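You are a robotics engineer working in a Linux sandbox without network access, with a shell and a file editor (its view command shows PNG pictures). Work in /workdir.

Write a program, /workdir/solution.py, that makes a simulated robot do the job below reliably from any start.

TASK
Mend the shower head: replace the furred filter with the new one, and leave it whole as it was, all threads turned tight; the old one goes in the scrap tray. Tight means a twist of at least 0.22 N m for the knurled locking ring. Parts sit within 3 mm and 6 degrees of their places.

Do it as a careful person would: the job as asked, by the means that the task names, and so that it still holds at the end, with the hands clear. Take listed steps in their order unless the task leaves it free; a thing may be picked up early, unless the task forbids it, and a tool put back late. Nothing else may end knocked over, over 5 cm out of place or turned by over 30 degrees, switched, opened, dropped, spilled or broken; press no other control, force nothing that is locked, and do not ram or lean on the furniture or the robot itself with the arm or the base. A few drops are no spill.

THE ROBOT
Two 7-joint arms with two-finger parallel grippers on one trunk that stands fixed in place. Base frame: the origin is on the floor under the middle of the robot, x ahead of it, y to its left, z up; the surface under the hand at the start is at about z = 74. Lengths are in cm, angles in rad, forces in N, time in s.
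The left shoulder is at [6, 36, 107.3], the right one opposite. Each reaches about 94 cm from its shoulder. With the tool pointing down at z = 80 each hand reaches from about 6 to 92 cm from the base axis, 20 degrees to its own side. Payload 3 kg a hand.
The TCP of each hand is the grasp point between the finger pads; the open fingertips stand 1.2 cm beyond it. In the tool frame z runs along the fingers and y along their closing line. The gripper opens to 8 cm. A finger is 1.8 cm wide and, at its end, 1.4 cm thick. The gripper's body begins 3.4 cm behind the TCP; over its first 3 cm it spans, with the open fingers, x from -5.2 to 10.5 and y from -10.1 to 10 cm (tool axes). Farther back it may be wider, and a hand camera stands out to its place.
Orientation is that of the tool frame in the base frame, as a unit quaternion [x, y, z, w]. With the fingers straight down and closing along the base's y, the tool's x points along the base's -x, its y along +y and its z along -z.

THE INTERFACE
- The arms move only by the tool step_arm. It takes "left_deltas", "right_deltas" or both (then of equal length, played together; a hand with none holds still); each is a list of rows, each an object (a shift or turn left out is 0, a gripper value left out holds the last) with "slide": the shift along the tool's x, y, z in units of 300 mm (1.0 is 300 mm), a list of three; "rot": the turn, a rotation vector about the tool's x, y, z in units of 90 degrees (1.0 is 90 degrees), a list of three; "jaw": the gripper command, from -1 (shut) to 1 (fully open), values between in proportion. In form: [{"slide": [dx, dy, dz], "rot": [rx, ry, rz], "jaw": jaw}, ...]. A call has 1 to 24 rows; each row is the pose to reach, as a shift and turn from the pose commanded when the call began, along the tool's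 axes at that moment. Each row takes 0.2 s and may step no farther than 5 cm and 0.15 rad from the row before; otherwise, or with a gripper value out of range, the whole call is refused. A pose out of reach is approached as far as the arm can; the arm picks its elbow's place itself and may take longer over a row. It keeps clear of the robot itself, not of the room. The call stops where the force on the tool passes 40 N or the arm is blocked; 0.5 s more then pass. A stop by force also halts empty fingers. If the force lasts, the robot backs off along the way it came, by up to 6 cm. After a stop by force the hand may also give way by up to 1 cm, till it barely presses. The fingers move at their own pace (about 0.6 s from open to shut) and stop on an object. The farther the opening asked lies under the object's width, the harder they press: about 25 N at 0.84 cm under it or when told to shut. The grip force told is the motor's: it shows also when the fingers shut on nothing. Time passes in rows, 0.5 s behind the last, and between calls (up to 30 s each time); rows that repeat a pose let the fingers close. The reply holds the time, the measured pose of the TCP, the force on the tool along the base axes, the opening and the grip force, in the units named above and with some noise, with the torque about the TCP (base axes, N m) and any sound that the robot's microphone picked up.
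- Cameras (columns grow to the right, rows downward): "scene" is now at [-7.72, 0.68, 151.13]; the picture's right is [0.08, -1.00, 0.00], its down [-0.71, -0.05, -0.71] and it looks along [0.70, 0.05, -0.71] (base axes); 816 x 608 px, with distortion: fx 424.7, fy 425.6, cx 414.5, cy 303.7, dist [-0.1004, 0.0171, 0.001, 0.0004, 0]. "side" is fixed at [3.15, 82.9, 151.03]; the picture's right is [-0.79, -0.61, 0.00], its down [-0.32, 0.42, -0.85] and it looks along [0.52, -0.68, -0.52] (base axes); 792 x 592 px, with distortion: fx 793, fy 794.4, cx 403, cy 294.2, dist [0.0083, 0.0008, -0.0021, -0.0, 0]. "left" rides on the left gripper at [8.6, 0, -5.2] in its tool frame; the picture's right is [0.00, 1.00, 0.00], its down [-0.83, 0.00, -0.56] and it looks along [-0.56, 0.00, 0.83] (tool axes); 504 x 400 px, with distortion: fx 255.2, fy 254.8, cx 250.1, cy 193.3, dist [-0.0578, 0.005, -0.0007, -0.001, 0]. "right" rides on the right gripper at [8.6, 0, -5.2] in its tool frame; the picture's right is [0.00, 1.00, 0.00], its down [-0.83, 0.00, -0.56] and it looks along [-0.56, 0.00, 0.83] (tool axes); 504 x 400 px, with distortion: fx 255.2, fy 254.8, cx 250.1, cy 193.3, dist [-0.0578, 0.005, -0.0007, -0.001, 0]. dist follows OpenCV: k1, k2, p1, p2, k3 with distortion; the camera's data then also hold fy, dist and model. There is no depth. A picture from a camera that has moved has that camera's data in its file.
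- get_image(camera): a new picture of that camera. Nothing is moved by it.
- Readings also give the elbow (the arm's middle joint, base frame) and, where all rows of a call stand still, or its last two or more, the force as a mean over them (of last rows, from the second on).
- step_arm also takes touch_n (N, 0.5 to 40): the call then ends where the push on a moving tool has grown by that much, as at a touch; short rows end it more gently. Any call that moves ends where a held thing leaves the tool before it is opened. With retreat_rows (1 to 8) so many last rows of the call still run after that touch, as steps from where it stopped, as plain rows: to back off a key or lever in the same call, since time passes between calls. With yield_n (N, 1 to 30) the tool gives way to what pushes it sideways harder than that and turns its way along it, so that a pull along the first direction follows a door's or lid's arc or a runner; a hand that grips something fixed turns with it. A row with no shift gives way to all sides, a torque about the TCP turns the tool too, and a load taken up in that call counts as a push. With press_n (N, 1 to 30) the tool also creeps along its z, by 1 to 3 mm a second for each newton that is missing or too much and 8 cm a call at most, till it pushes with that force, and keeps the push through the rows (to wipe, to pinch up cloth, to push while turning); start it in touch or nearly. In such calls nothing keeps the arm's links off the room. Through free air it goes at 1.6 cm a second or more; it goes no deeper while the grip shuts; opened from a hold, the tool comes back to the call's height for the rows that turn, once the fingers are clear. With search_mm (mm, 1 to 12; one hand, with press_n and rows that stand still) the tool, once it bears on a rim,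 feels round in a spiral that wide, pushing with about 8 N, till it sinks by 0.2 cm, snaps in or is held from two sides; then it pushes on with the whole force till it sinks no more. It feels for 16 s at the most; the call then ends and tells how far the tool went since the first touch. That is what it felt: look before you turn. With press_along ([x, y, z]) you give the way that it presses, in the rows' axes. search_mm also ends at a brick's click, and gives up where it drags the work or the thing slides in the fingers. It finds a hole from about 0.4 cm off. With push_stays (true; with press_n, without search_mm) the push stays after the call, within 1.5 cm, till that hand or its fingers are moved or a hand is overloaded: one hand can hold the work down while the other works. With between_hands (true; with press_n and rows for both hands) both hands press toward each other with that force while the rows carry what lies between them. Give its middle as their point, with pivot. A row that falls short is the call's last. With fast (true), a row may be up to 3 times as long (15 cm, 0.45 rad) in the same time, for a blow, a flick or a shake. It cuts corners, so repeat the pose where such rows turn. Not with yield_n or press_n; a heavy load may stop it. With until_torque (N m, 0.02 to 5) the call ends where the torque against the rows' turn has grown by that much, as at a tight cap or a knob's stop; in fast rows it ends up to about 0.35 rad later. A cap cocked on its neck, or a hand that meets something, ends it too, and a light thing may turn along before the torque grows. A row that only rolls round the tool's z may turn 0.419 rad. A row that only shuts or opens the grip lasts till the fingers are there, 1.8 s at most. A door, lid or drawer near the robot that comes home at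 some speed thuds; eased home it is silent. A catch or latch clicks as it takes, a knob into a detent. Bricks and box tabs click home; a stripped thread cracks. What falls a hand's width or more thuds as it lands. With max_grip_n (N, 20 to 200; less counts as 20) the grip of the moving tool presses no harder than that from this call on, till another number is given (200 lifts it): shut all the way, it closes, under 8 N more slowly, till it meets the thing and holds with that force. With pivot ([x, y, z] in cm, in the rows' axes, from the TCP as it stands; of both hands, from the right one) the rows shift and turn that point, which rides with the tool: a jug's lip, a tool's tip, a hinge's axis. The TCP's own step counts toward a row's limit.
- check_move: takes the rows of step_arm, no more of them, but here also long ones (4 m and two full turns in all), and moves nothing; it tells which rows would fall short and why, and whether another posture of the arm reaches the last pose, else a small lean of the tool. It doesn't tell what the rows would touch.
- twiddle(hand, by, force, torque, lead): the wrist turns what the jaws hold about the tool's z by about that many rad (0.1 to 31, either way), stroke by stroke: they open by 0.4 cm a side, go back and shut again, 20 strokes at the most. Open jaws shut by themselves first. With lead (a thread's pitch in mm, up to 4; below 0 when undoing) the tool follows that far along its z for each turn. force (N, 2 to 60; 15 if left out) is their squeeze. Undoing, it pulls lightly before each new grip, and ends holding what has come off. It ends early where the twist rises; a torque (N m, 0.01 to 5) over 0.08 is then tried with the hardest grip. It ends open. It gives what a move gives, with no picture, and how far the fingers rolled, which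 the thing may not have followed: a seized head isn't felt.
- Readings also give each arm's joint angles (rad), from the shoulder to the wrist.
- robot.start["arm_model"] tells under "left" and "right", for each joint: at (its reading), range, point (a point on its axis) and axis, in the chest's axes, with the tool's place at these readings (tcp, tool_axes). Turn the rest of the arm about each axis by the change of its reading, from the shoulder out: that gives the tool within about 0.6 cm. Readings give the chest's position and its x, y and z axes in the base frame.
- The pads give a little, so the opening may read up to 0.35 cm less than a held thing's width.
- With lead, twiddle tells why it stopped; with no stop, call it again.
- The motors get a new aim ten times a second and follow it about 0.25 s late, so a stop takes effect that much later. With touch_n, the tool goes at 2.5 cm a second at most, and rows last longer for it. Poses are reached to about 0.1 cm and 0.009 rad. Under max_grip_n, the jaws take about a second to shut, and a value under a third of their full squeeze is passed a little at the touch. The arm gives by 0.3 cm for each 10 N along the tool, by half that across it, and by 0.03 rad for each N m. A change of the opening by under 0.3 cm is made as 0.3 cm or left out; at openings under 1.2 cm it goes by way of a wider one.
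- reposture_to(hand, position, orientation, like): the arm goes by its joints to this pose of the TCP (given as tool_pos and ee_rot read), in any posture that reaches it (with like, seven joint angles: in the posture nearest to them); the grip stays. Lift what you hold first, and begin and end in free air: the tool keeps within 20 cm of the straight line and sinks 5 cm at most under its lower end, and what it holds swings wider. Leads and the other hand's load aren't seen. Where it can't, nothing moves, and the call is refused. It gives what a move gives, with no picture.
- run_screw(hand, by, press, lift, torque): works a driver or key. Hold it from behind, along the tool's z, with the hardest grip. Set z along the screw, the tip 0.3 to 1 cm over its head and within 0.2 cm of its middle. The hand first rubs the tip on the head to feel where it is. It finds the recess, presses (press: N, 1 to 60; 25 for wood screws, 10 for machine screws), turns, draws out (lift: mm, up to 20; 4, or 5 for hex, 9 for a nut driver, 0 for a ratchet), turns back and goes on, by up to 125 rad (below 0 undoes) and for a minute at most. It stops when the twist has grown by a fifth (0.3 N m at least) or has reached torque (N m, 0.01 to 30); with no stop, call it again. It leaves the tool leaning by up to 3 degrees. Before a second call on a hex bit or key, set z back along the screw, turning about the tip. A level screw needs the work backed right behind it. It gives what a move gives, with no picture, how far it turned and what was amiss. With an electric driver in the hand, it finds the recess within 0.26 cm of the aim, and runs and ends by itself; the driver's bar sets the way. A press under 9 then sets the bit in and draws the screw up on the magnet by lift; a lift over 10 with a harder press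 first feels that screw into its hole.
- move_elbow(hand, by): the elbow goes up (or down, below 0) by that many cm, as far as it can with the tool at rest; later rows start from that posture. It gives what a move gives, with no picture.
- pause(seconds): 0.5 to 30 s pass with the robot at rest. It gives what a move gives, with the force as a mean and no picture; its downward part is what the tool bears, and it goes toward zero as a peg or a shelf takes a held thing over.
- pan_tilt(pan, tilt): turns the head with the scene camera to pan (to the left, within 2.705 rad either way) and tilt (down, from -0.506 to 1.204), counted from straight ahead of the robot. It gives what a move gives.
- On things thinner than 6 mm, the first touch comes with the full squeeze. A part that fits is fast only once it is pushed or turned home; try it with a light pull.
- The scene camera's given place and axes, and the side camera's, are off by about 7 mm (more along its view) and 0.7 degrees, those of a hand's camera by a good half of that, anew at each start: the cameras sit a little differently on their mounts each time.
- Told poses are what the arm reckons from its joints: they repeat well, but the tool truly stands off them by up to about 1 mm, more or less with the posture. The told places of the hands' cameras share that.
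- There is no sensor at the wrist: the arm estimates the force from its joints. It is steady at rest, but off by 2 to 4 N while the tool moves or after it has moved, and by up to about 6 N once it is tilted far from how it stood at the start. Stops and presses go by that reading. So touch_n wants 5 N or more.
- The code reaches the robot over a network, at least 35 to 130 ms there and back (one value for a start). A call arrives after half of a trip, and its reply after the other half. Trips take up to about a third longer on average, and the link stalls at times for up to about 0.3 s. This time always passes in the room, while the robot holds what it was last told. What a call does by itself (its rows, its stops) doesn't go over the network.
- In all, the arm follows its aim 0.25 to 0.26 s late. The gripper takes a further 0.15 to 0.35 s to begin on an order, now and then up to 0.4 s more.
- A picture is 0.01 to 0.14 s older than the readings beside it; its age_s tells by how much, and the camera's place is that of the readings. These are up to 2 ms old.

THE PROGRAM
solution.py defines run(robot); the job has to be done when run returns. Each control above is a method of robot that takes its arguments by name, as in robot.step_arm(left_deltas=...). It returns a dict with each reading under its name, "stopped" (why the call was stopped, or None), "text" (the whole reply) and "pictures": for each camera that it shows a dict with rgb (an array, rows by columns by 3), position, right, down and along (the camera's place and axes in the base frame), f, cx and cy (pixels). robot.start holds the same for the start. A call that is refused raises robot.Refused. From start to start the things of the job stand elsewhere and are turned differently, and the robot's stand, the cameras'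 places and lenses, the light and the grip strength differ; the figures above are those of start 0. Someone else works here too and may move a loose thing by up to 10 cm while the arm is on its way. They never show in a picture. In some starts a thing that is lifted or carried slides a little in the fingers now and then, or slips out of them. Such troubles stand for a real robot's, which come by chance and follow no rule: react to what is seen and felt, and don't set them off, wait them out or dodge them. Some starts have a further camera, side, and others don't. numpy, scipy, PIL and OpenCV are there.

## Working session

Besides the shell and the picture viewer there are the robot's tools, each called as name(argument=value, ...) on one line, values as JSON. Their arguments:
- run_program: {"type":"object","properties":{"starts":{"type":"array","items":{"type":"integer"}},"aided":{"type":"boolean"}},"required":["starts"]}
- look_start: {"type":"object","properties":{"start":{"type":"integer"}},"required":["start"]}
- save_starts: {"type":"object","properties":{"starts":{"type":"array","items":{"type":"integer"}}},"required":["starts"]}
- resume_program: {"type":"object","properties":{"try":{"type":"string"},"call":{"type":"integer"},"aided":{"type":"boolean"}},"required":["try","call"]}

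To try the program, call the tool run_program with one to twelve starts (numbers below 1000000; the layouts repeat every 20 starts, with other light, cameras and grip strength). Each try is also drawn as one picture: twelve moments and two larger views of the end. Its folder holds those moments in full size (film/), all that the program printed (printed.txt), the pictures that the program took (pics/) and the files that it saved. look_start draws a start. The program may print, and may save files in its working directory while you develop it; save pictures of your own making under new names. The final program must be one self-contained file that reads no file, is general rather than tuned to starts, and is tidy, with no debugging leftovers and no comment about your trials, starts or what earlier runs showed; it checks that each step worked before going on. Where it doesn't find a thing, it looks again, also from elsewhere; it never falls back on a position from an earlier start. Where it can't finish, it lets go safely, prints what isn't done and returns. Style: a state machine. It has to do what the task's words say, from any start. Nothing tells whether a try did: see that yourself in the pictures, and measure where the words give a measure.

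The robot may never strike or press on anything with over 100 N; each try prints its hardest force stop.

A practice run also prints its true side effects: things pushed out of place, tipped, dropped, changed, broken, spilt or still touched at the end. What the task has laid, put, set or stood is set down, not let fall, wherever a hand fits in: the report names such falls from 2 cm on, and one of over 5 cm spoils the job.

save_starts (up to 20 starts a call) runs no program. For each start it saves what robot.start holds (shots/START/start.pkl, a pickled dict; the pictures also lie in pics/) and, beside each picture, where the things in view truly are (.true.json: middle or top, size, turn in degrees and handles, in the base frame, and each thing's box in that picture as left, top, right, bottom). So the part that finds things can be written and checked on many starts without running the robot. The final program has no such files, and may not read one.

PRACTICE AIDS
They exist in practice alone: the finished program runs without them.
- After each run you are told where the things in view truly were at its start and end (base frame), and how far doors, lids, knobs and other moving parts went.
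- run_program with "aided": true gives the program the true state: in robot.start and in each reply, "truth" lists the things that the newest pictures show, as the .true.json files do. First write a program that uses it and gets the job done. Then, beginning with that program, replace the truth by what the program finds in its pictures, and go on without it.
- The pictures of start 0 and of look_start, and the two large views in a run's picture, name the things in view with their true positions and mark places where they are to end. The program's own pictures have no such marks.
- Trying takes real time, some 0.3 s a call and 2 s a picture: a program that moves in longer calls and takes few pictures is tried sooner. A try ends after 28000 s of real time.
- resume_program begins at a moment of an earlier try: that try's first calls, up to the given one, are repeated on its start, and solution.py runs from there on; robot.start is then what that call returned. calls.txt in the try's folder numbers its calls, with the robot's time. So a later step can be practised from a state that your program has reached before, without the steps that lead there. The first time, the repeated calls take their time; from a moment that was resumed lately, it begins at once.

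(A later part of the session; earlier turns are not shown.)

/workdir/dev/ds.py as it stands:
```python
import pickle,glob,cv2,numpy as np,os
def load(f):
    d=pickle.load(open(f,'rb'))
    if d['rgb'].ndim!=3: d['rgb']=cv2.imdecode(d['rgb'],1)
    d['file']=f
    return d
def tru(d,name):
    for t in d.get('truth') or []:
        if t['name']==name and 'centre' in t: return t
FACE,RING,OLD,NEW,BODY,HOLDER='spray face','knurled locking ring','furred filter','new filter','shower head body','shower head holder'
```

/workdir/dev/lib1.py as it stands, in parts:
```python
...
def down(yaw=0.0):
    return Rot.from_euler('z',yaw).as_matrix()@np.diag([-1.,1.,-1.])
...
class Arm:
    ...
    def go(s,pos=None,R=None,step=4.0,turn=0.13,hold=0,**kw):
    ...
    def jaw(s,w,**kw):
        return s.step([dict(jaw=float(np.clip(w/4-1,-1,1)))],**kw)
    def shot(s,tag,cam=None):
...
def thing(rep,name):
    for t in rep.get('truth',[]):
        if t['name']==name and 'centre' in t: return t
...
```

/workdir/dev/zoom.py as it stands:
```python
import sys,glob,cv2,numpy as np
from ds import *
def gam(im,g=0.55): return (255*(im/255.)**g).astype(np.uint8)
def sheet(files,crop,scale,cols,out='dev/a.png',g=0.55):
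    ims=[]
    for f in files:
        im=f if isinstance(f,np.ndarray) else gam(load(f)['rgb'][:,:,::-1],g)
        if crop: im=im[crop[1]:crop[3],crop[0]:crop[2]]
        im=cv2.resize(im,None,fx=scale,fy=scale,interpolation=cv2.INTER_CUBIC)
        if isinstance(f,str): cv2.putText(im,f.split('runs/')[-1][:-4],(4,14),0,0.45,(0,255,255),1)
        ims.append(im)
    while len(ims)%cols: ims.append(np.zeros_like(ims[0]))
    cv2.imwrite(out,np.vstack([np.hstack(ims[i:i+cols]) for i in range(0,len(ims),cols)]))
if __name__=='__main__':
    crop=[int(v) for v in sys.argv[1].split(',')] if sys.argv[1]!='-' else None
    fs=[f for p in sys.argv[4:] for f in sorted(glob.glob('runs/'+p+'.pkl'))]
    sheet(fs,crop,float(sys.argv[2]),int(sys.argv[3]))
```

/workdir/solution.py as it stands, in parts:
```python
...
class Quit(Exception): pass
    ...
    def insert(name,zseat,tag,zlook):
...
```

run_program(starts=[26,8,9,10,11,12,13,14], aided=true)

```text
start 26: the program ran to its end; ended at 277 s after 223 calls; force stops 0; side effects: none; picture: runs/012_start26/film.png
truly, at the start (base frame, cm): shower head holder middle [57.4, -3.7, 75.8], turned -123.0 degrees; shower head body middle [57.4, -3.7, 79.2], turned -123.0 degrees; new filter middle [60.6, 24.4, 75.8], turned -67.0 degrees; spray face middle [57.4, -3.7, 83.7], turned -123.0 degrees; knurled locking ring middle [57.4, -3.7, 81.9], turned -123.0 degrees; scrap tray top [62.0, -24.6, 74.4], turned -78.0 degrees; spares tray middle [60.6, 24.4, 74.6], turned -67.0 degrees; scrap tray middle [62.0, -24.6, 75.2], turned -78.0 degrees; shower head leaflet middle [85.9, -6.7, 87.3], turned -101.0 degrees
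truly, at the end (base frame, cm): shower head holder middle [57.4, -3.8, 75.8], turned -123.0 degrees; shower head body middle [57.4, -3.8, 79.2], turned -126.0 degrees; new filter middle [57.4, -3.7, 83.4], turned -66.0 degrees; spray face middle [57.4, -3.7, 83.7], turned -123.0 degrees; knurled locking ring middle [57.4, -3.8, 81.9], turned -91.0 degrees; furred filter middle [62.1, -24.6, 75.8], turned -123.0 degrees; scrap tray top [62.0, -24.6, 74.4], turned -78.0 degrees; guest towel middle [64.4, -53.5, 76.4], its own corners [[52.7, -49.5, 74.7], [54.3, -59.9, 74.7], [75.1, -59.9, 76.5], [76.9, -47.5, 78.9]], 26% lying open; laundry tub middle [64.5, -53.7, 77.2], turned -90.0 degrees; spares tray middle [60.6, 24.4, 74.6], turned -67.0 degrees; scrap tray middle [62.0, -24.6, 75.2], turned -78.0 degrees
G 20
turned 19.21

start 8: the program ran to its end; ended at 278 s after 223 calls; force stops 0; side effects: none; picture: runs/012_start8/film.png
truly, at the start (base frame, cm): shower head holder middle [56.8, -13.3, 75.8], turned -120.0 degrees; shower head body middle [56.8, -13.3, 79.2], turned -120.0 degrees; new filter middle [59.8, 13.7, 75.8], turned -77.0 degrees; spray face middle [56.8, -13.3, 83.7], turned -120.0 degrees; knurled locking ring middle [56.8, -13.3, 81.9], turned -120.0 degrees; scrap tray top [60.4, -36.7, 74.4], turned -97.0 degrees; scrap tray middle [60.4, -36.7, 75.2], turned -97.0 degrees; spares tray middle [59.8, 13.7, 74.6], turned -77.0 degrees; guest towel middle [64.4, -63.5, 76.4], its own corners [[52.7, -59.5, 74.7], [54.3, -69.9, 74.7], [75.1, -69.9, 76.5], [76.9, -57.5, 78.9]], 26% lying open; laundry tub middle [64.5, -63.7, 77.2], turned -90.0 degrees
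truly, at the end (base frame, cm): shower head holder middle [56.8, -13.3, 75.8], turned -121.0 degrees; shower head body middle [56.8, -13.4, 79.2], turned -122.0 degrees; new filter middle [56.8, -13.3, 83.4], turned -83.0 degrees; spray face middle [56.8, -13.3, 83.7], turned -121.0 degrees; knurled locking ring middle [56.8, -13.4, 81.9], turned -94.0 degrees; furred filter middle [60.4, -36.7, 75.8], turned -117.0 degrees; scrap tray top [60.4, -36.7, 74.4], turned -97.0 degrees; scrap tray middle [60.4, -36.7, 75.2], turned -97.0 degrees; guest towel middle [64.4, -63.5, 76.4], its own corners [[52.7, -59.5, 74.7], [54.3, -69.9, 74.7], [75.1, -69.9, 76.5], [76.9, -57.5, 78.9]], 26% lying open; laundry tub middle [64.5, -63.7, 77.2], turned -90.0 degrees; spares tray middle [59.8, 13.7, 74.6], turned -77.0 degrees
G 200
turned 19.26

start 9: the program ran to its end; ended at 178 s after 160 calls; force stops 0; side effects: none; picture: runs/012_start9/film.png
truly, at the start (base frame, cm): shower head holder middle [65.8, -2.8, 75.8], turned -107.0 degrees; shower head body middle [65.8, -2.8, 79.2], turned -107.0 degrees; new filter middle [63.0, 29.7, 75.8], turned -116.0 degrees; spray face middle [65.8, -2.8, 83.7], turned -107.0 degrees; knurled locking ring middle [65.8, -2.8, 81.9], turned -107.0 degrees; scrap tray top [58.8, -20.8, 74.4], turned -108.0 degrees; spares tray middle [63.0, 29.7, 74.6], turned -116.0 degrees; scrap tray middle [58.8, -20.8, 75.2], turned -108.0 degrees; shower head leaflet middle [87.9, 11.3, 87.3], turned -89.0 degrees; guest towel middle [64.4, -48.5, 76.4], its own corners [[52.7, -44.5, 74.7], [54.3, -54.9, 74.7], [75.0, -54.9, 76.5], [76.9, -42.6, 78.9]], 26% lying open; laundry tub middle [64.5, -48.7, 77.2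], turned -90.0 degrees
truly, at the end (base frame, cm): shower head holder middle [65.8, -2.8, 75.8], turned -107.0 degrees; shower head body middle [65.8, -2.8, 79.2], turned -105.0 degrees; new filter middle [63.1, 29.8, 75.8], turned -117.0 degrees; spray face middle [83.9, -16.1, 75.7], turned -101.0 degrees; knurled locking ring middle [51.8, 7.0, 74.8], turned -66.0 degrees; furred filter middle [58.9, -20.8, 75.8], turned -105.0 degrees; scrap tray top [58.8, -20.8, 74.4], turned -108.0 degrees; scrap tray middle [58.8, -20.8, 75.2], turned -108.0 degrees; shower head leaflet middle [87.9, 11.3, 87.3], turned -89.0 degrees; guest towel middle [64.4, -48.5, 76.4], its own corners [[52.7, -44.5, 74.7], [54.3, -54.9, 74.7], [75.0, -54.9, 76.5], [76.9, -42.6, 78.9]], 26% lying open; laundry tub middle [64.5, -48.7, 77.2], turned -90.0 degrees
G 200
MOVED spray face [50.8 -5.9 75.8] [50.8, -7.7, 81.7] -103.0 1 t 111.8 1.8
MOVED spray face [50.8 -7.7 81.7] [65.7, -4.7, 91.4] -103.0 2 t 114.7 1.8
MOVED spray face [65.7 -4.7 91.4] [41.9, 40.0, 99.4] -103.0 1 t 118.0 122.0
MOVED spray face [41.9 40.  99.4] [63.0, 27.8, 88.6] -104.0 1 t 145.6 142.1
MOVED spray face [63.  27.8 88.6] [63.0, 27.8, 81.1] -104.0 1 t 147.5 142.1
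MOVED spray face [63.  27.8 81.1] [63.3, 29.2, 77.1] -109.0 28 t 148.8 142.1
MOVED spray face [63.3 29.2 77.1] [63.0, 29.6, 76.1] -105.0 0 t 150.8 142.1
MOVED spray face [63.  29.6 76.1] [62.9, 29.7, 88.6] -105.0 0 t 153.7 142.1
SLID new filter [-0.14  0.08  0.65] [-0.17  0.08 13.15] 0 newin_up t 153.7
MOVED spray face [62.9 29.7 88.6] [65.8, -3.0, 88.6] -105.0 0 t 156.3 142.1
SLID new filter [-0.17  0.08 13.15] [ 2.76 32.65 13.23] 0 newin_over t 156.3
MOVED spray face [65.8 -3.  88.6] [66.8, -16.7, 92.3] -105.0 0 t 158.0 142.1
SLID new filter [ 2.76 32.65 13.23] [ 3.8  46.36 16.9 ] 0 newin_near t 158.0
SLID new filter [ 3.8  46.36 16.9 ] [ 3.36 46.94 17.04] 0 newin_touch t 162.2
MOVED spray face [ 66.4 -17.2  92.4] [83.9, -16.1, 75.7] -101.0 0 t 166.1 142.1
QUIT lost {'spray face'} t 174.9

start 10: the program ran to its end; ended at 281 s after 226 calls; force stops 0; side effects: none; picture: runs/012_start10/film.png
truly, at the start (base frame, cm): shower head holder middle [62.9, 4.9, 75.8], turned -65.0 degrees; shower head body middle [62.9, 4.9, 79.2], turned -65.0 degrees; new filter middle [58.0, 25.9, 75.8], turned -73.0 degrees; spray face middle [62.9, 4.9, 83.7], turned -65.0 degrees; knurled locking ring middle [62.9, 4.9, 81.9], turned -65.0 degrees; scrap tray top [58.2, -20.9, 74.4], turned -53.0 degrees; spares tray middle [58.0, 25.9, 74.6], turned -73.0 degrees; scrap tray middle [58.2, -20.9, 75.2], turned -53.0 degrees; shower head leaflet middle [87.7, -6.0, 87.3], turned -94.0 degrees
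truly, at the end (base frame, cm): shower head holder middle [62.9, 4.9, 75.8], turned -66.0 degrees; shower head body middle [62.9, 4.9, 79.2], turned -63.0 degrees; new filter middle [62.9, 5.0, 83.4], turned -74.0 degrees; spray face middle [62.9, 5.0, 83.7], turned -64.0 degrees; knurled locking ring middle [62.9, 4.9, 81.9], turned -28.0 degrees; furred filter middle [58.3, -20.9, 75.8], turned -62.0 degrees; scrap tray top [58.2, -20.9, 74.4], turned -53.0 degrees; spares tray middle [58.0, 25.9, 74.6], turned -73.0 degrees; guest towel middle [64.4, -53.5, 76.4], its own corners [[52.7, -49.5, 74.7], [54.3, -59.9, 74.7], [75.0, -59.9, 76.5], [76.9, -47.6, 78.9]], 26% lying open; laundry tub middle [64.5, -53.7, 77.2], turned -90.0 degrees; scrap tray middle [58.2, -20.9, 75.2], turned -53.0 degrees
G 200
SLID furred filter [-0.02  0.04  0.5 ] [-0.01 -0.16  0.72] 0 old_over t 131.4
MOVED new filter [58.  25.9 75.8] [60.9, 25.2, 75.8] -73.0 0 t 150.6 143.9
SLID knurled locking ring [-0.13  0.04  0.49] [ 0.07 -0.01  0.57] 0 tight7 t 271.0
turned 19.26

start 11: the program ran to its end; ended at 284 s after 223 calls; force stops 0; side effects: none; picture: runs/012_start11/film.png
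truly, at the start (base frame, cm): shower head holder middle [59.2, -4.7, 75.8], turned -102.0 degrees; shower head body middle [59.2, -4.7, 79.2], turned -102.0 degrees; new filter middle [57.8, 18.1, 75.8], turned -60.0 degrees; spray face middle [59.2, -4.7, 83.7], turned -102.0 degrees; knurled locking ring middle [59.2, -4.7, 81.9], turned -102.0 degrees; scrap tray top [57.3, -24.0, 74.4], turned -94.0 degrees; spares tray middle [57.8, 18.1, 74.6], turned -60.0 degrees; shower head leaflet middle [85.5, -2.5, 87.3], turned -92.0 degrees; scrap tray middle [57.3, -24.0, 75.2], turned -94.0 degrees
truly, at the end (base frame, cm): shower head holder middle [59.0, -4.4, 75.8], turned -107.0 degrees; shower head body middle [59.0, -4.4, 79.2], turned -107.0 degrees; new filter middle [58.9, -4.5, 83.4], turned -55.0 degrees; spray face middle [59.0, -4.5, 83.7], turned -102.0 degrees; knurled locking ring middle [59.0, -4.4, 81.9], turned -77.0 degrees; furred filter middle [57.4, -24.1, 75.8], turned -102.0 degrees; scrap tray top [57.3, -24.0, 74.4], turned -94.0 degrees; scrap tray middle [57.3, -24.0, 75.2], turned -94.0 degrees; guest towel middle [64.4, -58.5, 76.4], its own corners [[52.7, -54.5, 74.7], [54.3, -64.9, 74.7], [75.1, -64.9, 76.5], [76.9, -52.5, 78.9]], 26% lying open; laundry tub middle [64.5, -58.7, 77.2], turned -90.0 degrees; spares tray middle [57.8, 18.1, 74.6], turned -60.0 degrees
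G 20
SLID knurled locking ring [ 0.09 -0.03  0.56] [ 0.25 -0.04  0.4 ] 2 tight1 t 219.6
SLID knurled locking ring [ 0.25 -0.04  0.4 ] [0.5  0.02 0.45] 4 tight3 t 237.2
turned 19.04

start 12: the program ran to its end; ended at 300 s after 225 calls; force stops 0; side effects: none; picture: runs/012_start12/film.png
truly, at the start (base frame, cm): shower head holder middle [61.1, 12.4, 75.8], turned -84.0 degrees; shower head body middle [61.1, 12.4, 79.2], turned -84.0 degrees; new filter middle [58.9, 31.9, 75.8], turned -80.0 degrees; spray face middle [61.1, 12.4, 83.7], turned -84.0 degrees; knurled locking ring middle [61.1, 12.4, 81.9], turned -84.0 degrees; scrap tray top [62.9, -19.6, 74.4], turned -109.0 degrees; spares tray middle [58.9, 31.9, 74.6], turned -80.0 degrees; scrap tray middle [62.9, -19.6, 75.2], turned -109.0 degrees; shower head leaflet middle [86.4, -1.8, 87.3], turned -80.0 degrees
truly, at the end (base frame, cm): shower head holder middle [61.1, 12.4, 75.8], turned -86.0 degrees; shower head body middle [61.1, 12.4, 79.2], turned -86.0 degrees; new filter middle [61.0, 12.4, 83.4], turned -81.0 degrees; spray face middle [61.0, 12.4, 83.7], turned -85.0 degrees; knurled locking ring middle [61.1, 12.4, 81.9], turned -54.0 degrees; furred filter middle [62.9, -19.6, 75.8], turned -81.0 degrees; scrap tray top [62.9, -19.6, 74.4], turned -109.0 degrees; spares tray middle [58.9, 31.9, 74.6], turned -80.0 degrees; guest towel middle [64.4, -48.5, 76.4], its own corners [[52.7, -44.5, 74.7], [54.3, -54.9, 74.7], [75.1, -54.9, 76.5], [76.9, -42.5, 78.9]], 26% lying open; laundry tub middle [64.5, -48.7, 77.2], turned -90.0 degrees; scrap tray middle [62.9, -19.6, 75.2], turned -109.0 degrees
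G 20
search ringin [60.9 12.5 82.5]
SLID knurled locking ring [ 0.   -0.05  0.52] [-0.26 -0.01  0.42] 2 tight1 t 239.1
SLID knurled locking ring [-0.26 -0.01  0.42] [0.03 0.04 0.58] 1 tight3 t 254.3
SLID knurled locking ring [0.03 0.04 0.58] [-0.21  0.04  0.48] 2 tight5 t 272.1
turned 19.09

start 13: the program ran to its end; ended at 308 s after 225 calls; force stops 0; side effects: none; picture: runs/012_start13/film.png
truly, at the start (base frame, cm): shower head holder middle [53.3, -6.9, 75.8], turned -115.0 degrees; shower head body middle [53.3, -6.9, 79.2], turned -115.0 degrees; new filter middle [60.5, 18.7, 75.8], turned -113.0 degrees; spray face middle [53.3, -6.9, 83.7], turned -115.0 degrees; knurled locking ring middle [53.3, -6.9, 81.9], turned -115.0 degrees; scrap tray top [69.0, -29.6, 74.4], turned -85.0 degrees; spares tray middle [60.5, 18.7, 74.6], turned -113.0 degrees; scrap tray middle [69.0, -29.6, 75.2], turned -85.0 degrees; shower head leaflet middle [85.5, 6.3, 87.3], turned -92.0 degrees; guest towel middle [64.4, -58.5, 76.4], its own corners [[52.7, -54.5, 74.7], [54.3, -64.9, 74.7], [75.1, -64.9, 76.5], [76.9, -52.5, 78.9]], 26% lying open; laundry tub middle [64.5, -58.7, 77.2], turned -90.0 degrees
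truly, at the end (base frame, cm): shower head holder middle [53.2, -6.9, 75.8], turned -121.0 degrees; shower head body middle [53.2, -6.9, 79.2], turned -119.0 degrees; new filter middle [53.2, -6.8, 83.4], turned -116.0 degrees; spray face middle [53.3, -6.8, 83.7], turned -114.0 degrees; knurled locking ring middle [53.2, -6.9, 81.9], turned -88.0 degrees; furred filter middle [68.9, -29.6, 75.8], turned -112.0 degrees; scrap tray top [69.0, -29.6, 74.4], turned -85.0 degrees; guest towel middle [64.4, -58.5, 76.4], its own corners [[52.7, -54.5, 74.7], [54.3, -64.9, 74.7], [75.1, -64.9, 76.5], [76.9, -52.5, 78.9]], 26% lying open; laundry tub middle [64.5, -58.7, 77.2], turned -90.0 degrees; scrap tray middle [69.0, -29.6, 75.2], turned -85.0 degrees; spares tray middle [60.5, 18.7, 74.6], turned -113.0 degrees
G 20
SLID new filter [ 0.13 -0.    0.68] [-0.09 -0.01  0.68] 0 newin_near t 167.5
SLID new filter [-0.06  0.    0.75] [-0.01  0.02  0.68] 3 newin_search t 187.0
search newin [53.6 -7.  83.4]
turned 19.14

start 14: the program ran to its end; ended at 280 s after 223 calls; force stops 0; side effects: none; picture: runs/012_start14/film.png
truly, at the start (base frame, cm): shower head holder middle [65.8, 1.4, 75.8], turned -90.0 degrees; shower head body middle [65.8, 1.4, 79.2], turned -90.0 degrees; new filter middle [61.1, 29.2, 75.8], turned -99.0 degrees; spray face middle [65.8, 1.4, 83.7], turned -90.0 degrees; knurled locking ring middle [65.8, 1.4, 81.9], turned -90.0 degrees; scrap tray top [63.1, -17.8, 74.4], turned -66.0 degrees; scrap tray middle [63.1, -17.8, 75.2], turned -66.0 degrees; spares tray middle [61.1, 29.2, 74.6], turned -99.0 degrees; guest towel middle [64.4, -48.5, 76.4], its own corners [[52.7, -44.5, 74.7], [54.3, -54.9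, 74.7], [75.0, -54.9, 76.5], [76.9, -42.6, 78.9]], 26% lying open; laundry tub middle [64.5, -48.7, 77.2], turned -90.0 degrees; shower head leaflet middle [84.4, -5.5, 87.3], turned -93.0 degrees
truly, at the end (base frame, cm): shower head holder middle [65.8, 1.5, 75.8], turned -94.0 degrees; shower head body middle [65.8, 1.4, 79.2], turned -93.0 degrees; new filter middle [65.8, 1.4, 83.4], turned -101.0 degrees; spray face middle [65.8, 1.5, 83.7], turned -90.0 degrees; knurled locking ring middle [65.8, 1.4, 81.9], turned -59.0 degrees; furred filter middle [63.1, -17.9, 75.8], turned -85.0 degrees; scrap tray top [63.1, -17.8, 74.4], turned -66.0 degrees; guest towel middle [64.4, -48.5, 76.4], its own corners [[52.7, -44.5, 74.7], [54.3, -54.9, 74.7], [75.0, -54.9, 76.5], [76.9, -42.6, 78.9]], 26% lying open; laundry tub middle [64.5, -48.7, 77.2], turned -90.0 degrees; spares tray middle [61.1, 29.2, 74.6], turned -99.0 degrees; scrap tray middle [63.1, -17.8, 75.2], turned -66.0 degrees
G 20
SLID knurled locking ring [-0.01  0.04  0.57] [0.01 0.06 0.33] 0 tight1 t 222.4
SLID knurled locking ring [0.01 0.06 0.33] [-0.03 -0.01  0.57] 0 tight3 t 237.7
turned 19.19
```

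```bash
cd /workdir; sed -n '/face4.5/,/old_L/p' runs/012_start9/log.txt | cut -c1-260; python3 dev/zoom.py - 1.2 3 '012_start9/*face_grip' '012_start9/*face_up' '012_start9/*face_low' '012_start9/*face_set' '012_start9/*face_left' '012_start9/*old_L'
```

```text
017_face4.5 left t 97.5 pos [65.78 -2.87 89.92] yaw -0.0 F [-0.8 -1.7 -0.8] M [ 0.   -0.15  0.08] w 8.0 g 0.2
       holder [65.8, -2.8, 75.8] y-107 t0 | body [65.8, -2.8, 79.2] y-105 t0 | new [63.0, 29.7, 75.8] y-116 t0 | face [65.8, -2.9, 83.7] y-103 t0 | ring [51.8, 7.0, 74.8] y-66 t0 | scr [58.8, -20.8, 75.2] y-108 t0 | spa [63.0, 29.7, 74.6] y-116 t0
018_face_pre left t 98.8 pos [65.8  -2.86 84.23] yaw -0.0 F [-1.9 -0.6  0.5] M [-0.03 -0.24  0.16] w 8.0 g 0.1
       holder [65.8, -2.8, 75.8] y-107 t0 | body [65.8, -2.8, 79.2] y-105 t0 | new [63.0, 29.7, 75.8] y-116 t0 | face [65.8, -2.9, 83.7] y-103 t0 | ring [51.8, 7.0, 74.8] y-66 t0 | scr [58.8, -20.8, 75.2] y-108 t0 | spa [63.0, 29.7, 74.6] y-116 t0
019_face_grip left t 101.3 pos [65.82 -2.85 84.34] yaw -0.0 F [-0.8 -0.7  0.8] M [-0.04 -0.07  0.04] w 4.28 g 25.3
       holder [65.8, -2.8, 75.8] y-107 t0 | body [65.8, -2.8, 79.2] y-105 t0 | new [63.0, 29.7, 75.8] y-116 t0 | face [65.8, -2.9, 83.7] y-103 t1 | ring [51.8, 7.0, 74.8] y-66 t0 | scr [58.8, -20.8, 75.2] y-108 t0 | spa [63.0, 29.7, 74.6] y-116 t0
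020_face_up left t 103.2 pos [65.78 -2.86 90.97] yaw -0.0 F [-0.9 -1.4 -1. ] M [ 0.07 -0.04  0.12] w 4.28 g 25.2
       holder [65.8, -2.8, 75.8] y-107 t0 | body [65.8, -2.8, 79.2] y-105 t0 | new [63.0, 29.7, 75.8] y-116 t0 | face [65.7, -2.9, 90.4] y-103 t1 | ring [51.8, 7.0, 74.8] y-66 t0 | fur [65.8, -2.8, 83.4] y-106 t0 | scr [58.8, -20.8, 75.2] y-108 t0 | spa [63.0,
021_face_over left t 104.8 pos [50.89 -5.75 90.97] yaw 0.002 F [-0.7  0.  -1. ] M [-0.02 -0.1   0.08] w 4.28 g 25.0
       holder [65.8, -2.8, 75.8] y-107 t0 | body [65.8, -2.8, 79.2] y-105 t0 | new [63.0, 29.7, 75.8] y-116 t0 | face [50.8, -5.8, 90.4] y-103 t1 | ring [51.8, 7.0, 74.8] y-66 t0 | scr [58.8, -20.8, 75.2] y-108 t0 | spa [63.0, 29.7, 74.6] y-116 t0
022_face_low left t 106.3 pos [50.83 -5.79 77.84] yaw 0.0 F [-0.7 -1.1 -0.8] M [ 0.05 -0.07  0.06] w 4.28 g 24.5
       holder [65.8, -2.8, 75.8] y-107 t0 | body [65.8, -2.8, 79.2] y-105 t0 | new [63.0, 29.7, 75.8] y-116 t0 | face [50.8, -5.9, 77.2] y-103 t1 | ring [51.8, 7.0, 74.8] y-66 t0 | scr [58.8, -20.8, 75.2] y-108 t0 | spa [63.0, 29.7, 74.6] y-116 t0
   >> 108.5 stopped in row 7 (left hand): the force on the tool changed by as much as was asked; the commanded pose now lies on the row's line, as far along as the tool got
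023_face_set left t 108.5 pos [50.83 -5.84 76.37] yaw -0.0 F [-1.  -0.5 -0.9] M [-0.01 -0.08  0.06] w 4.28 g 24.2
       holder [65.8, -2.8, 75.8] y-107 t0 | body [65.8, -2.8, 79.2] y-105 t0 | new [63.0, 29.7, 75.8] y-116 t0 | face [50.8, -5.9, 75.8] y-103 t1 | ring [51.8, 7.0, 74.8] y-66 t0 | scr [58.8, -20.8, 75.2] y-108 t0 | spa [63.0, 29.7, 74.6] y-116 t0
024_face_left left t 111.8 pos [50.84 -5.8  82.35] yaw -0.0 F [-1.3 -1.3 -0.9] M [ 0.16 -0.09  0.1 ] w 7.98 g 0.1
       holder [65.8, -2.8, 75.8] y-107 t0 | body [65.8, -2.8, 79.2] y-105 t0 | new [63.0, 29.7, 75.8] y-116 t0 | face [50.8, -7.7, 81.7] y-103 t1 | ring [51.8, 7.0, 74.8] y-66 t0 | scr [58.8, -20.8, 75.2] y-108 t0 | spa [63.0, 29.7, 74.6] y-116 t0
MOVED spray face
025_old_L left t 114.7 pos [65.76 -2.79 91.99] yaw -0.0 F [-1.2 -0.3 -0.9] M [ 0.08 -0.16  0.1 ] w 7.98 g 0.1
```

View /workdir/dev/a.png

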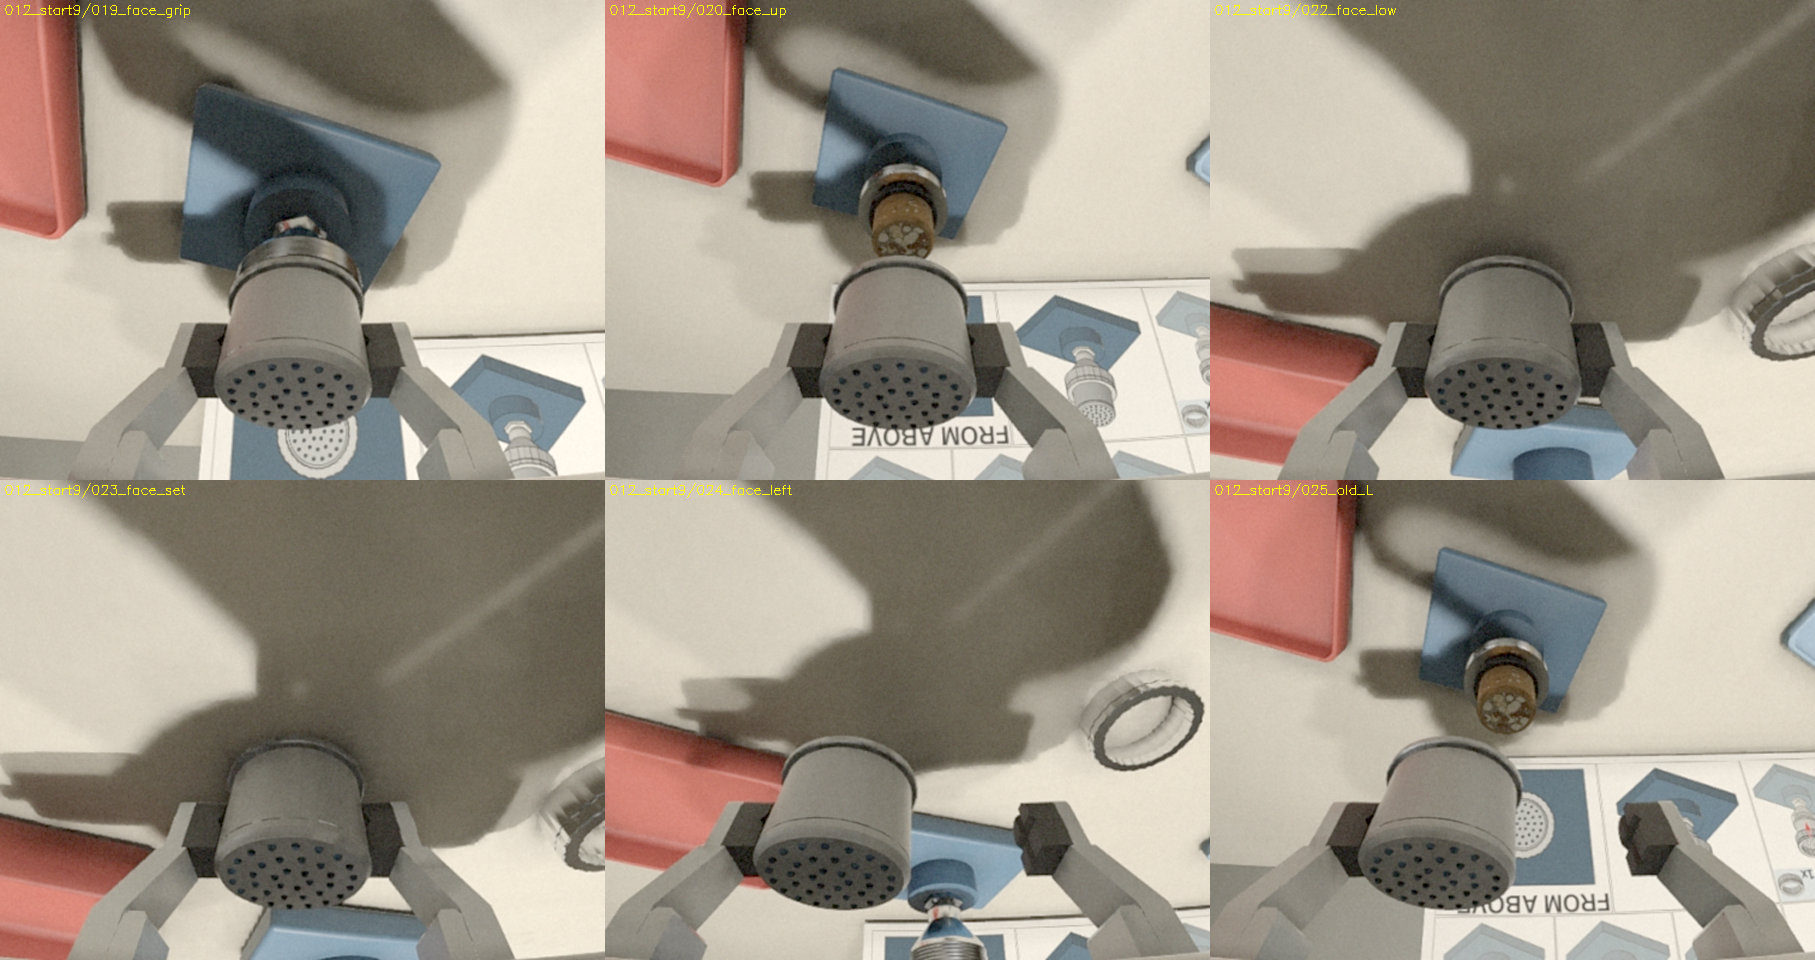

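```bash
cd /workdir; grep -n -E "10[0-9]\.[0-9] s|11[0-2]\.[0-9] s" runs/012_start9/calls.txt
cat > dev/x11.py <<'E'
def run(robot):
    L=Arm(robot,'left')
    def st(tag):
        rep=L.shot(tag); t=thing(rep,'spray face'); print(tag,L.pos,L.width,L.force,t and (t['centre'],t['yaw'],t['tilt']))
    st('start')
    for w in (4.9,5.5,6.5):
        L.jaw(w); st('open')
    L.go(L.cp-[0,0,0.15]); st('down')
    L.go(L.cp+[0.0,0,0],down(0.3)); st('turn')
    L.go(L.cp+[0.0,0,0],down(0)); st('turn')
    L.go(L.cp+[0,0,1.0]); st('up')
E
cat dev/lib1.py dev/x11.py > solution.py
```

```text
72:72 101.3 s step_arm
73:73 101.4 s get_image
74:74 103.2 s step_arm
75:75 103.3 s get_image
76:76 104.8 s step_arm
77:77 104.8 s get_image
78:78 106.3 s step_arm
79:79 106.3 s get_image
80:80 108.5 s step_arm
81:81 108.5 s get_image
82:82 109.8 s step_arm
83:83 111.0 s step_arm
84:84 111.8 s step_arm
85:85 111.9 s get_image
```

resume_program(try="012_start9", call=80, aided=true)

```text
start 9: the program ran to its end; ended at 117 s after 15 calls; force stops 0; side effects: shower face is still touched; picture: runs/013_start9/film.png
truly, at the start (base frame, cm): shower head holder middle [65.8, -2.8, 75.8], turned -107.0 degrees; shower head body middle [65.8, -2.8, 79.2], turned -107.0 degrees; new filter middle [63.0, 29.7, 75.8], turned -116.0 degrees; spray face middle [65.8, -2.8, 83.7], turned -107.0 degrees; knurled locking ring middle [65.8, -2.8, 81.9], turned -107.0 degrees; scrap tray top [58.8, -20.8, 74.4], turned -108.0 degrees; spares tray middle [63.0, 29.7, 74.6], turned -116.0 degrees; scrap tray middle [58.8, -20.8, 75.2], turned -108.0 degrees; shower head leaflet middle [87.9, 11.3, 87.3], turned -89.0 degrees; guest towel middle [64.4, -48.5,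 76.4], its own corners [[52.7, -44.5, 74.7], [54.3, -54.9, 74.7], [75.0, -54.9, 76.5], [76.9, -42.6, 78.9]], 26% lying open; laundry tub middle [64.5, -48.7, 77.2], turned -90.0 degrees
truly, at the end (base frame, cm): shower head holder middle [65.8, -2.8, 75.8], turned -107.0 degrees; shower head body middle [65.8, -2.8, 79.2], turned -105.0 degrees; new filter middle [63.0, 29.7, 75.8], turned -116.0 degrees; spray face middle [50.8, -7.0, 76.6], turned -103.0 degrees; knurled locking ring middle [51.8, 7.0, 74.8], turned -66.0 degrees; furred filter middle [65.8, -2.8, 83.4], turned -106.0 degrees; scrap tray top [58.8, -20.8, 74.4], turned -108.0 degrees; scrap tray middle [58.8, -20.8, 75.2], turned -108.0 degrees; guest towel middle [64.4, -48.5, 76.4], its own corners [[52.7, -44.5, 74.7], [54.3, -54.9, 74.7], [75.0, -54.9, 76.5], [76.9, -42.6, 78.9]], 26% lying open; laundry tub middle [64.5, -48.7, 77.2], turned -90.0 degrees; spares tray middle [63.0, 29.7, 74.6], turned -116.0 degrees; shower head leaflet middle [87.9, 11.3, 87.3], turned -89.0 degrees
start [50.85 -5.84 76.39] 4.28 [-1.  -0.5 -0.9] ([50.8, -5.9, 75.8], -103.0, 1)
open [50.85 -5.84 76.39] 4.88 [-1.1 -0.6 -1.5] ([50.8, -6.2, 75.8], -103.0, 1)
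open [50.85 -5.84 76.39] 5.48 [-1.1 -0.5 -1.7] ([50.8, -6.5, 75.8], -103.0, 1)
open [50.85 -5.84 76.38] 6.48 [-1.1 -0.5 -1.6] ([50.8, -7.0, 75.8], -103.0, 1)
down [50.86 -5.85 76.38] 6.48 [-1.2 -0.3  0.9] ([50.8, -7.0, 75.8], -103.0, 1)
turn [50.86 -5.85 76.39] 6.48 [-2.2  0.   3.9] ([51.1, -7.0, 75.8], -86.0, 2)
turn [50.88 -5.87 76.38] 6.48 [-0.6  0.3  3.9] ([50.8, -7.0, 75.8], -103.0, 1)
up [50.8  -5.86 77.18] 6.48 [-0.5 -0.6 -0.7] ([50.8, -7.0, 76.6], -103.0, 2)
```

```bash
cd /workdir; grep -h -E "^[0-9]+_face(2)?_(grip|up)" runs/01[012]_*/log.txt | awk '{print $1,$(NF-2),$NF}' | tr '\n' ';'
cat > dev/x11.py <<'E'
def run(robot):
    L=Arm(robot,'left')
    def st(tag):
        rep=L.shot(tag); t=thing(rep,'spray face'); print(tag,L.pos,L.width,L.force,t and (t['centre'],t['yaw'],t['tilt']))
    L.jaw(5.5); st('open')
    L.jaw(0,max_grip_n=200); st('reclose')
    L.jaw(5.5); st('open')
    L.go(L.cp-[0,0,0.6],step=0.2,touch_n=10); st('down')
    L.go(L.cp-[0,0,0.6],step=0.2,touch_n=10); st('down')
    L.jaw(7); st('open')
    L.go(L.cp+[0,0,1.5]); st('up')
E
cat dev/lib1.py dev/x11.py > solution.py
```

```text
024_face_grip 4.35 22.2;025_face_up 4.35 21.9;055_face2_grip 4.35 22.4;024_face_grip 4.44 25.9;025_face_up 4.44 25.5;055_face2_grip 4.44 25.4;019_face_grip 4.38 24.7;020_face_up 4.38 23.6;019_face_grip 4.42 23.1;020_face_up 4.42 23.3;050_face2_grip 4.42 23.7;019_face_grip 4.44 22.4;020_face_up 4.44 22.1;019_face_grip 4.3 24.3;020_face_up 4.3 24.3;050_face2_grip 4.3 25.6;019_face_grip 4.45 22.9;020_face_up 4.45 23.1;051_face2_grip 4.45 23.5;019_face_grip 4.35 23.5;020_face_up 4.35 23.9;050_face2_grip 4.33 24.4;019_face_grip 4.38 27.2;020_face_up 4.38 26.9;050_face2_grip 4.37 26.9;019_face_grip 4.38 22.7;020_face_up 4.38 23.1;051_face2_grip 4.38 22.8;019_face_grip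 4.42 23.1;020_face_up 4.42 23.4;050_face2_grip 4.42 23.1;019_face_grip 4.44 25.9;020_face_up 4.44 25.4;050_face2_grip 4.44 25.2;019_face_grip 4.44 24.3;020_face_up 4.44 24.7;050_face2_grip 4.44 24.7;019_face_grip 4.28 25.3;020_face_up 4.28 25.2;050_face2_grip 0.0 33.3;
```

resume_program(try="012_start9", call=80, aided=true)

```text
start 9: the program ran to its end; ended at 118 s after 14 calls; force stops 0; side effects: shower face is still touched; picture: runs/014_start9/film.png
truly, at the start (base frame, cm): shower head holder middle [65.8, -2.8, 75.8], turned -107.0 degrees; shower head body middle [65.8, -2.8, 79.2], turned -107.0 degrees; new filter middle [63.0, 29.7, 75.8], turned -116.0 degrees; spray face middle [65.8, -2.8, 83.7], turned -107.0 degrees; knurled locking ring middle [65.8, -2.8, 81.9], turned -107.0 degrees; scrap tray top [58.8, -20.8, 74.4], turned -108.0 degrees; spares tray middle [63.0, 29.7, 74.6], turned -116.0 degrees; scrap tray middle [58.8, -20.8, 75.2], turned -108.0 degrees; shower head leaflet middle [87.9, 11.3, 87.3], turned -89.0 degrees; guest towel middle [64.4, -48.5, 76.4], its own corners [[52.7, -44.5, 74.7], [54.3, -54.9, 74.7], [75.0, -54.9, 76.5], [76.9, -42.6, 78.9]], 26% lying open; laundry tub middle [64.5, -48.7, 77.2], turned -90.0 degrees
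truly, at the end (base frame, cm): shower head holder middle [65.8, -2.8, 75.8], turned -107.0 degrees; shower head body middle [65.8, -2.8, 79.2], turned -105.0 degrees; new filter middle [63.0, 29.7, 75.8], turned -116.0 degrees; spray face middle [50.8, -7.2, 77.2], turned -103.0 degrees; knurled locking ring middle [51.8, 7.0, 74.8], turned -66.0 degrees; furred filter middle [65.8, -2.8, 83.4], turned -106.0 degrees; scrap tray top [58.8, -20.8, 74.4], turned -108.0 degrees; scrap tray middle [58.8, -20.8, 75.2], turned -108.0 degrees; guest towel middle [64.4, -48.5, 76.4], its own corners [[52.7, -44.5, 74.7], [54.3, -54.9, 74.7], [75.0, -54.9, 76.5], [76.9, -42.6, 78.9]], 26% lying open; laundry tub middle [64.5, -48.7, 77.2], turned -90.0 degrees; spares tray middle [63.0, 29.7, 74.6], turned -116.0 degrees; shower head leaflet middle [87.9, 11.3, 87.3], turned -89.0 degrees
open [50.85 -5.84 76.39] 5.48 [-1.1 -0.6 -1.5] ([50.8, -6.5, 75.8], -103.0, 1)
reclose [50.85 -5.84 76.39] 4.28 [-1.1 -0.6 -1.5] ([50.8, -5.9, 75.8], -103.0, 1)
open [50.85 -5.84 76.39] 5.48 [-1.1 -0.5 -1.6] ([50.8, -6.5, 75.8], -103.0, 2)
down [50.92 -5.83 76.36] 5.48 [-1.3 -1.  -0.4] ([50.9, -6.5, 75.8], -104.0, 1)
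down [50.87 -5.85 76.36] 5.48 [-1.6 -0.4 -0.7] ([50.8, -6.5, 75.8], -103.0, 1)
open [50.87 -5.85 76.38] 6.98 [-1.5 -0.2 -0.2] ([50.8, -7.3, 75.8], -103.0, 2)
up [50.84 -5.82 77.83] 6.98 [-0.9 -1.  -2. ] ([50.8, -7.2, 77.2], -103.0, 2)
```

```bash
cd /workdir; python3 - <<'E'
import glob,sys
sys.path.insert(0,'dev')
from ds import *
o=[]
for f in glob.glob('runs/01[012]_*/*face*_grip.pkl'):
    d=load(f); t=tru(d,FACE)
    if t and d['width']>1: o.append((t['yaw'],d['width'],f, round(d['pos'][2]-t['centre'][2],2), round(d['pos'][0]-t['centre'][0],2)))
for x in sorted(o): print(x)
print(t)
E
cat > dev/x11.py <<'E'
def run(robot):
    L=Arm(robot,'left')
    def st(tag):
        rep=L.shot(tag); t=thing(rep,'spray face'); print(tag,L.pos,L.width,L.force,t and (t['centre'],t['yaw'],t['tilt']))
    L.jaw(5.5); st('open')
    L.go(hold=5,press_n=15); st('press')
    L.go(None,down(0.6),press_n=15); st('turn')
    L.go(None,down(-0.6),press_n=15); st('turn')
    L.go(hold=3,press_n=15)
    L.jaw(7); st('open')
    L.go(L.cp+[0,0,1.5]); st('up')
E
cat dev/lib1.py dev/x11.py > solution.py
```

```text
(-120.0, 4.44, 'runs/011_start6/019_face_grip.pkl', np.float64(0.6), np.float64(0.01))
(-120.0, 4.44, 'runs/012_start26/019_face_grip.pkl', np.float64(0.63), np.float64(-0.03))
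(-120.0, 4.44, 'runs/012_start26/050_face2_grip.pkl', np.float64(0.61), np.float64(-0.03))
(-116.0, 4.44, 'runs/012_start8/019_face_grip.pkl', np.float64(0.55), np.float64(-0.02))
(-116.0, 4.44, 'runs/012_start8/050_face2_grip.pkl', np.float64(0.6), np.float64(-0.06))
(-112.0, 4.38, 'runs/012_start13/019_face_grip.pkl', np.float64(0.6), np.float64(0.08))
(-111.0, 4.38, 'runs/012_start13/051_face2_grip.pkl', np.float64(0.53), np.float64(0.03))
(-103.0, 4.28, 'runs/012_start9/019_face_grip.pkl', np.float64(0.64), np.float64(0.02))
(-102.0, 4.33, 'runs/012_start11/050_face2_grip.pkl', np.float64(0.59), np.float64(0.0))
(-101.0, 4.35, 'runs/012_start11/019_face_grip.pkl', np.float64(0.58), np.float64(0.04))
(-99.0, 4.38, 'runs/011_start4/019_face_grip.pkl', np.float64(0.54), np.float64(0.01))
(-92.0, 4.44, 'runs/010_start3/024_face_grip.pkl', np.float64(0.59), np.float64(-0.02))
(-92.0, 4.44, 'runs/010_start3/055_face2_grip.pkl', np.float64(0.67), np.float64(0.0))
(-86.0, 4.42, 'runs/012_start14/019_face_grip.pkl', np.float64(0.62), np.float64(-0.04))
(-86.0, 4.42, 'runs/012_start14/050_face2_grip.pkl', np.float64(0.58), np.float64(0.01))
(-84.0, 4.42, 'runs/011_start5/019_face_grip.pkl', np.float64(0.6), np.float64(-0.13))
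(-84.0, 4.42, 'runs/011_start5/050_face2_grip.pkl', np.float64(0.58), np.float64(0.04))
(-81.0, 4.38, 'runs/012_start12/019_face_grip.pkl', np.float64(0.54), np.float64(-0.04))
(-80.0, 4.37, 'runs/012_start12/050_face2_grip.pkl', np.float64(0.63), np.float64(-0.04))
(-77.0, 4.3, 'runs/011_start7/019_face_grip.pkl', np.float64(0.57), np.float64(-0.04))
(-77.0, 4.3, 'runs/011_start7/050_face2_grip.pkl', np.float64(0.63), np.float64(-0.01))
(-71.0, 4.35, 'runs/010_start2/024_face_grip.pkl', np.float64(0.6), np.float64(0.01))
(-71.0, 4.35, 'runs/010_start2/055_face2_grip.pkl', np.float64(0.63), np.float64(-0.01))
(-62.0, 4.45, 'runs/012_start10/019_face_grip.pkl', np.float64(0.59), np.float64(0.05))
(-62.0, 4.45, 'runs/012_start10/051_face2_grip.pkl', np.float64(0.59), np.float64(-0.04))
{'name': 'spray face', 'centre': [41.8, -16.5, 75.7], 'size': [4.9, 4.9, 3.4], 'yaw': -116.0, 'tilt': 0, 'foot_top_z': [74.0, 77.4]}
```

resume_program(try="012_start9", call=80, aided=true)

```text
start 9: the program ran to its end; ended at 120 s after 13 calls; force stops 0; side effects: shower face is still touched; picture: runs/015_start9/film.png
truly, at the start (base frame, cm): shower head holder middle [65.8, -2.8, 75.8], turned -107.0 degrees; shower head body middle [65.8, -2.8, 79.2], turned -107.0 degrees; new filter middle [63.0, 29.7, 75.8], turned -116.0 degrees; spray face middle [65.8, -2.8, 83.7], turned -107.0 degrees; knurled locking ring middle [65.8, -2.8, 81.9], turned -107.0 degrees; scrap tray top [58.8, -20.8, 74.4], turned -108.0 degrees; spares tray middle [63.0, 29.7, 74.6], turned -116.0 degrees; scrap tray middle [58.8, -20.8, 75.2], turned -108.0 degrees; shower head leaflet middle [87.9, 11.3, 87.3], turned -89.0 degrees; guest towel middle [64.4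, -48.5, 76.4], its own corners [[52.7, -44.5, 74.7], [54.3, -54.9, 74.7], [75.0, -54.9, 76.5], [76.9, -42.6, 78.9]], 26% lying open; laundry tub middle [64.5, -48.7, 77.2], turned -90.0 degrees
truly, at the end (base frame, cm): shower head holder middle [65.8, -2.8, 75.8], turned -107.0 degrees; shower head body middle [65.8, -2.8, 79.2], turned -105.0 degrees; new filter middle [63.0, 29.7, 75.8], turned -116.0 degrees; spray face middle [50.1, -7.0, 76.3], turned -137.0 degrees; knurled locking ring middle [51.8, 7.0, 74.8], turned -66.0 degrees; furred filter middle [65.8, -2.8, 83.4], turned -106.0 degrees; scrap tray top [58.8, -20.8, 74.4], turned -108.0 degrees; scrap tray middle [58.8, -20.8, 75.2], turned -108.0 degrees; guest towel middle [64.4, -48.5, 76.4], its own corners [[52.7, -44.5, 74.7], [54.3, -54.9, 74.7], [75.0, -54.9, 76.5], [76.9, -42.6, 78.9]], 26% lying open; laundry tub middle [64.5, -48.7, 77.2], turned -90.0 degrees; spares tray middle [63.0, 29.7, 74.6], turned -116.0 degrees; shower head leaflet middle [87.9, 11.3, 87.3], turned -89.0 degrees
open [50.85 -5.84 76.39] 5.48 [-1.1 -0.6 -1.5] ([50.8, -6.5, 75.8], -103.0, 1)
press [50.98 -6.   76.33] 5.46 [-4.1  2.5 13.8] ([51.0, -6.7, 75.8], -103.0, 1)
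turn [51.   -6.17 76.36] 5.48 [-2.2 -2.  15.1] ([51.3, -6.7, 75.7], -69.0, 1)
turn [51.19 -6.13 76.36] 5.48 [ 2.6 -2.3 16.6] ([50.8, -6.7, 75.7], -137.0, 1)
open [51.16 -6.11 76.36] 6.98 [-1.  -0.4 -0.5] ([50.4, -7.3, 75.8], -137.0, 1)
up [50.84 -5.87 76.89] 6.98 [-1.  -0.7 -0.9] ([50.1, -7.0, 76.3], -137.0, 2)
```

```bash
cd /workdir; grep -n -A1 "face_left" runs/012_start8/log.txt | cut -c1-250; grep -E " 11[0-9]\.[0-9] s" runs/012_start8/calls.txt
cat > dev/x11.py <<'E'
G=25; H=76.3
def run(robot):
    L=Arm(robot,'left')
    def st():
        rep=robot.get_image(camera='left'); t=thing(rep,'spray face'); return np.array(t['centre']),t['yaw']
    rng=np.random.default_rng(1)
    c,y=st(); out=[]
    for k in range(40):
        rel=15+rng.uniform(-4,4)
        yaw=np.radians(((y-rel)+15)%30-15)
        L.go([c[0]+rng.uniform(-.05,.05),c[1]+rng.uniform(-.05,.05),H],down(yaw),step=2)
        L.jaw(0,max_grip_n=G); w=L.width; g=L.grip
        L.go(L.cp+[0,0,1.0]); L.go(L.cp-[0,0,0.95])
        L.jaw(8)
        c2,y2=st(); out.append(f'{rel:.0f}:{w}')
        if np.linalg.norm(c2-c)>1: print('STUCK',k,rel,w,g); break
        c,y=c2,y2
    print(' '.join(out))
E
cat dev/lib1.py dev/x11.py > solution.py
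```

```text
49:024_face_left left t 111.3 pos [ 41.77 -16.31  82.21] yaw -0.0 F [ 0.2 -0.9 -0.7] M [0.04 0.03 0.14] w 8.0 g 0.1
50-       holder [56.8, -13.3, 75.8] y-120 t0 | body [56.8, -13.3, 79.2] y-118 t0 | new [59.8, 13.7, 75.8] y-77 t0 | face [41.8, -16.4, 75.7] y-116 t0 | ring [42.8, -3.4, 74.8] y-81 t0 | scr [60.4, -36.7, 75.2] y-97 t0 | spa [59.8, 13.7, 74.6] y-77 t
83 110.5 s step_arm
84 111.3 s step_arm
85 111.4 s get_image
86 112.6 s step_arm
87 113.9 s step_arm
88 114.0 s get_image
89 118.4 s step_arm
```

resume_program(try="012_start8", call=84, aided=true)

```text
start 8: the program ran to its end; ended at 343 s after 241 calls; force stops 0; side effects: none; picture: runs/016_start8/film.png
truly, at the start (base frame, cm): shower head holder middle [56.8, -13.3, 75.8], turned -120.0 degrees; shower head body middle [56.8, -13.3, 79.2], turned -120.0 degrees; new filter middle [59.8, 13.7, 75.8], turned -77.0 degrees; spray face middle [56.8, -13.3, 83.7], turned -120.0 degrees; knurled locking ring middle [56.8, -13.3, 81.9], turned -120.0 degrees; scrap tray top [60.4, -36.7, 74.4], turned -97.0 degrees; scrap tray middle [60.4, -36.7, 75.2], turned -97.0 degrees; spares tray middle [59.8, 13.7, 74.6], turned -77.0 degrees; guest towel middle [64.4, -63.5, 76.4], its own corners [[52.7, -59.5, 74.7], [54.3, -69.9, 74.7], [75.1, -69.9, 76.5], [76.9, -57.5, 78.9]], 26% lying open; laundry tub middle [64.5, -63.7, 77.2], turned -90.0 degrees
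truly, at the end (base frame, cm): shower head holder middle [56.8, -13.3, 75.8], turned -120.0 degrees; shower head body middle [56.8, -13.3, 79.2], turned -118.0 degrees; new filter middle [59.8, 13.7, 75.8], turned -77.0 degrees; spray face middle [41.5, -20.5, 75.7], turned -113.0 degrees; knurled locking ring middle [42.8, -3.4, 74.8], turned -81.0 degrees; furred filter middle [56.9, -13.3, 83.4], turned -117.0 degrees; scrap tray top [60.4, -36.7, 74.4], turned -97.0 degrees; scrap tray middle [60.4, -36.7, 75.2], turned -97.0 degrees; spares tray middle [59.8, 13.7, 74.6], turned -77.0 degrees; guest towel middle [64.4, -63.5, 76.4], its own corners [[52.7, -59.5, 74.7], [54.3, -69.9, 74.7], [75.1, -69.9, 76.5], [76.9, -57.5, 78.9]], 26% lying open; laundry tub middle [64.5, -63.7, 77.2], turned -90.0 degrees
15:4.29 19:4.35 18:4.32 11:4.35 14:4.32 15:4.29 13:4.32 13:4.32 19:4.35 13:4.32 15:4.29 17:4.32 11:4.32 11:4.35 16:4.29 15:4.29 12:4.32 17:4.32 13:4.32 18:4.32 13:4.32 17:4.32 13:4.32 19:4.32 18:4.35 11:4.29 18:4.32 13:4.32 18:4.32 12:4.32 17:4.29 11:4.35 12:4.32 17:4.32 18:4.32 14:4.29 19:4.35 12:4.35 17:4.29 14:4.29
```

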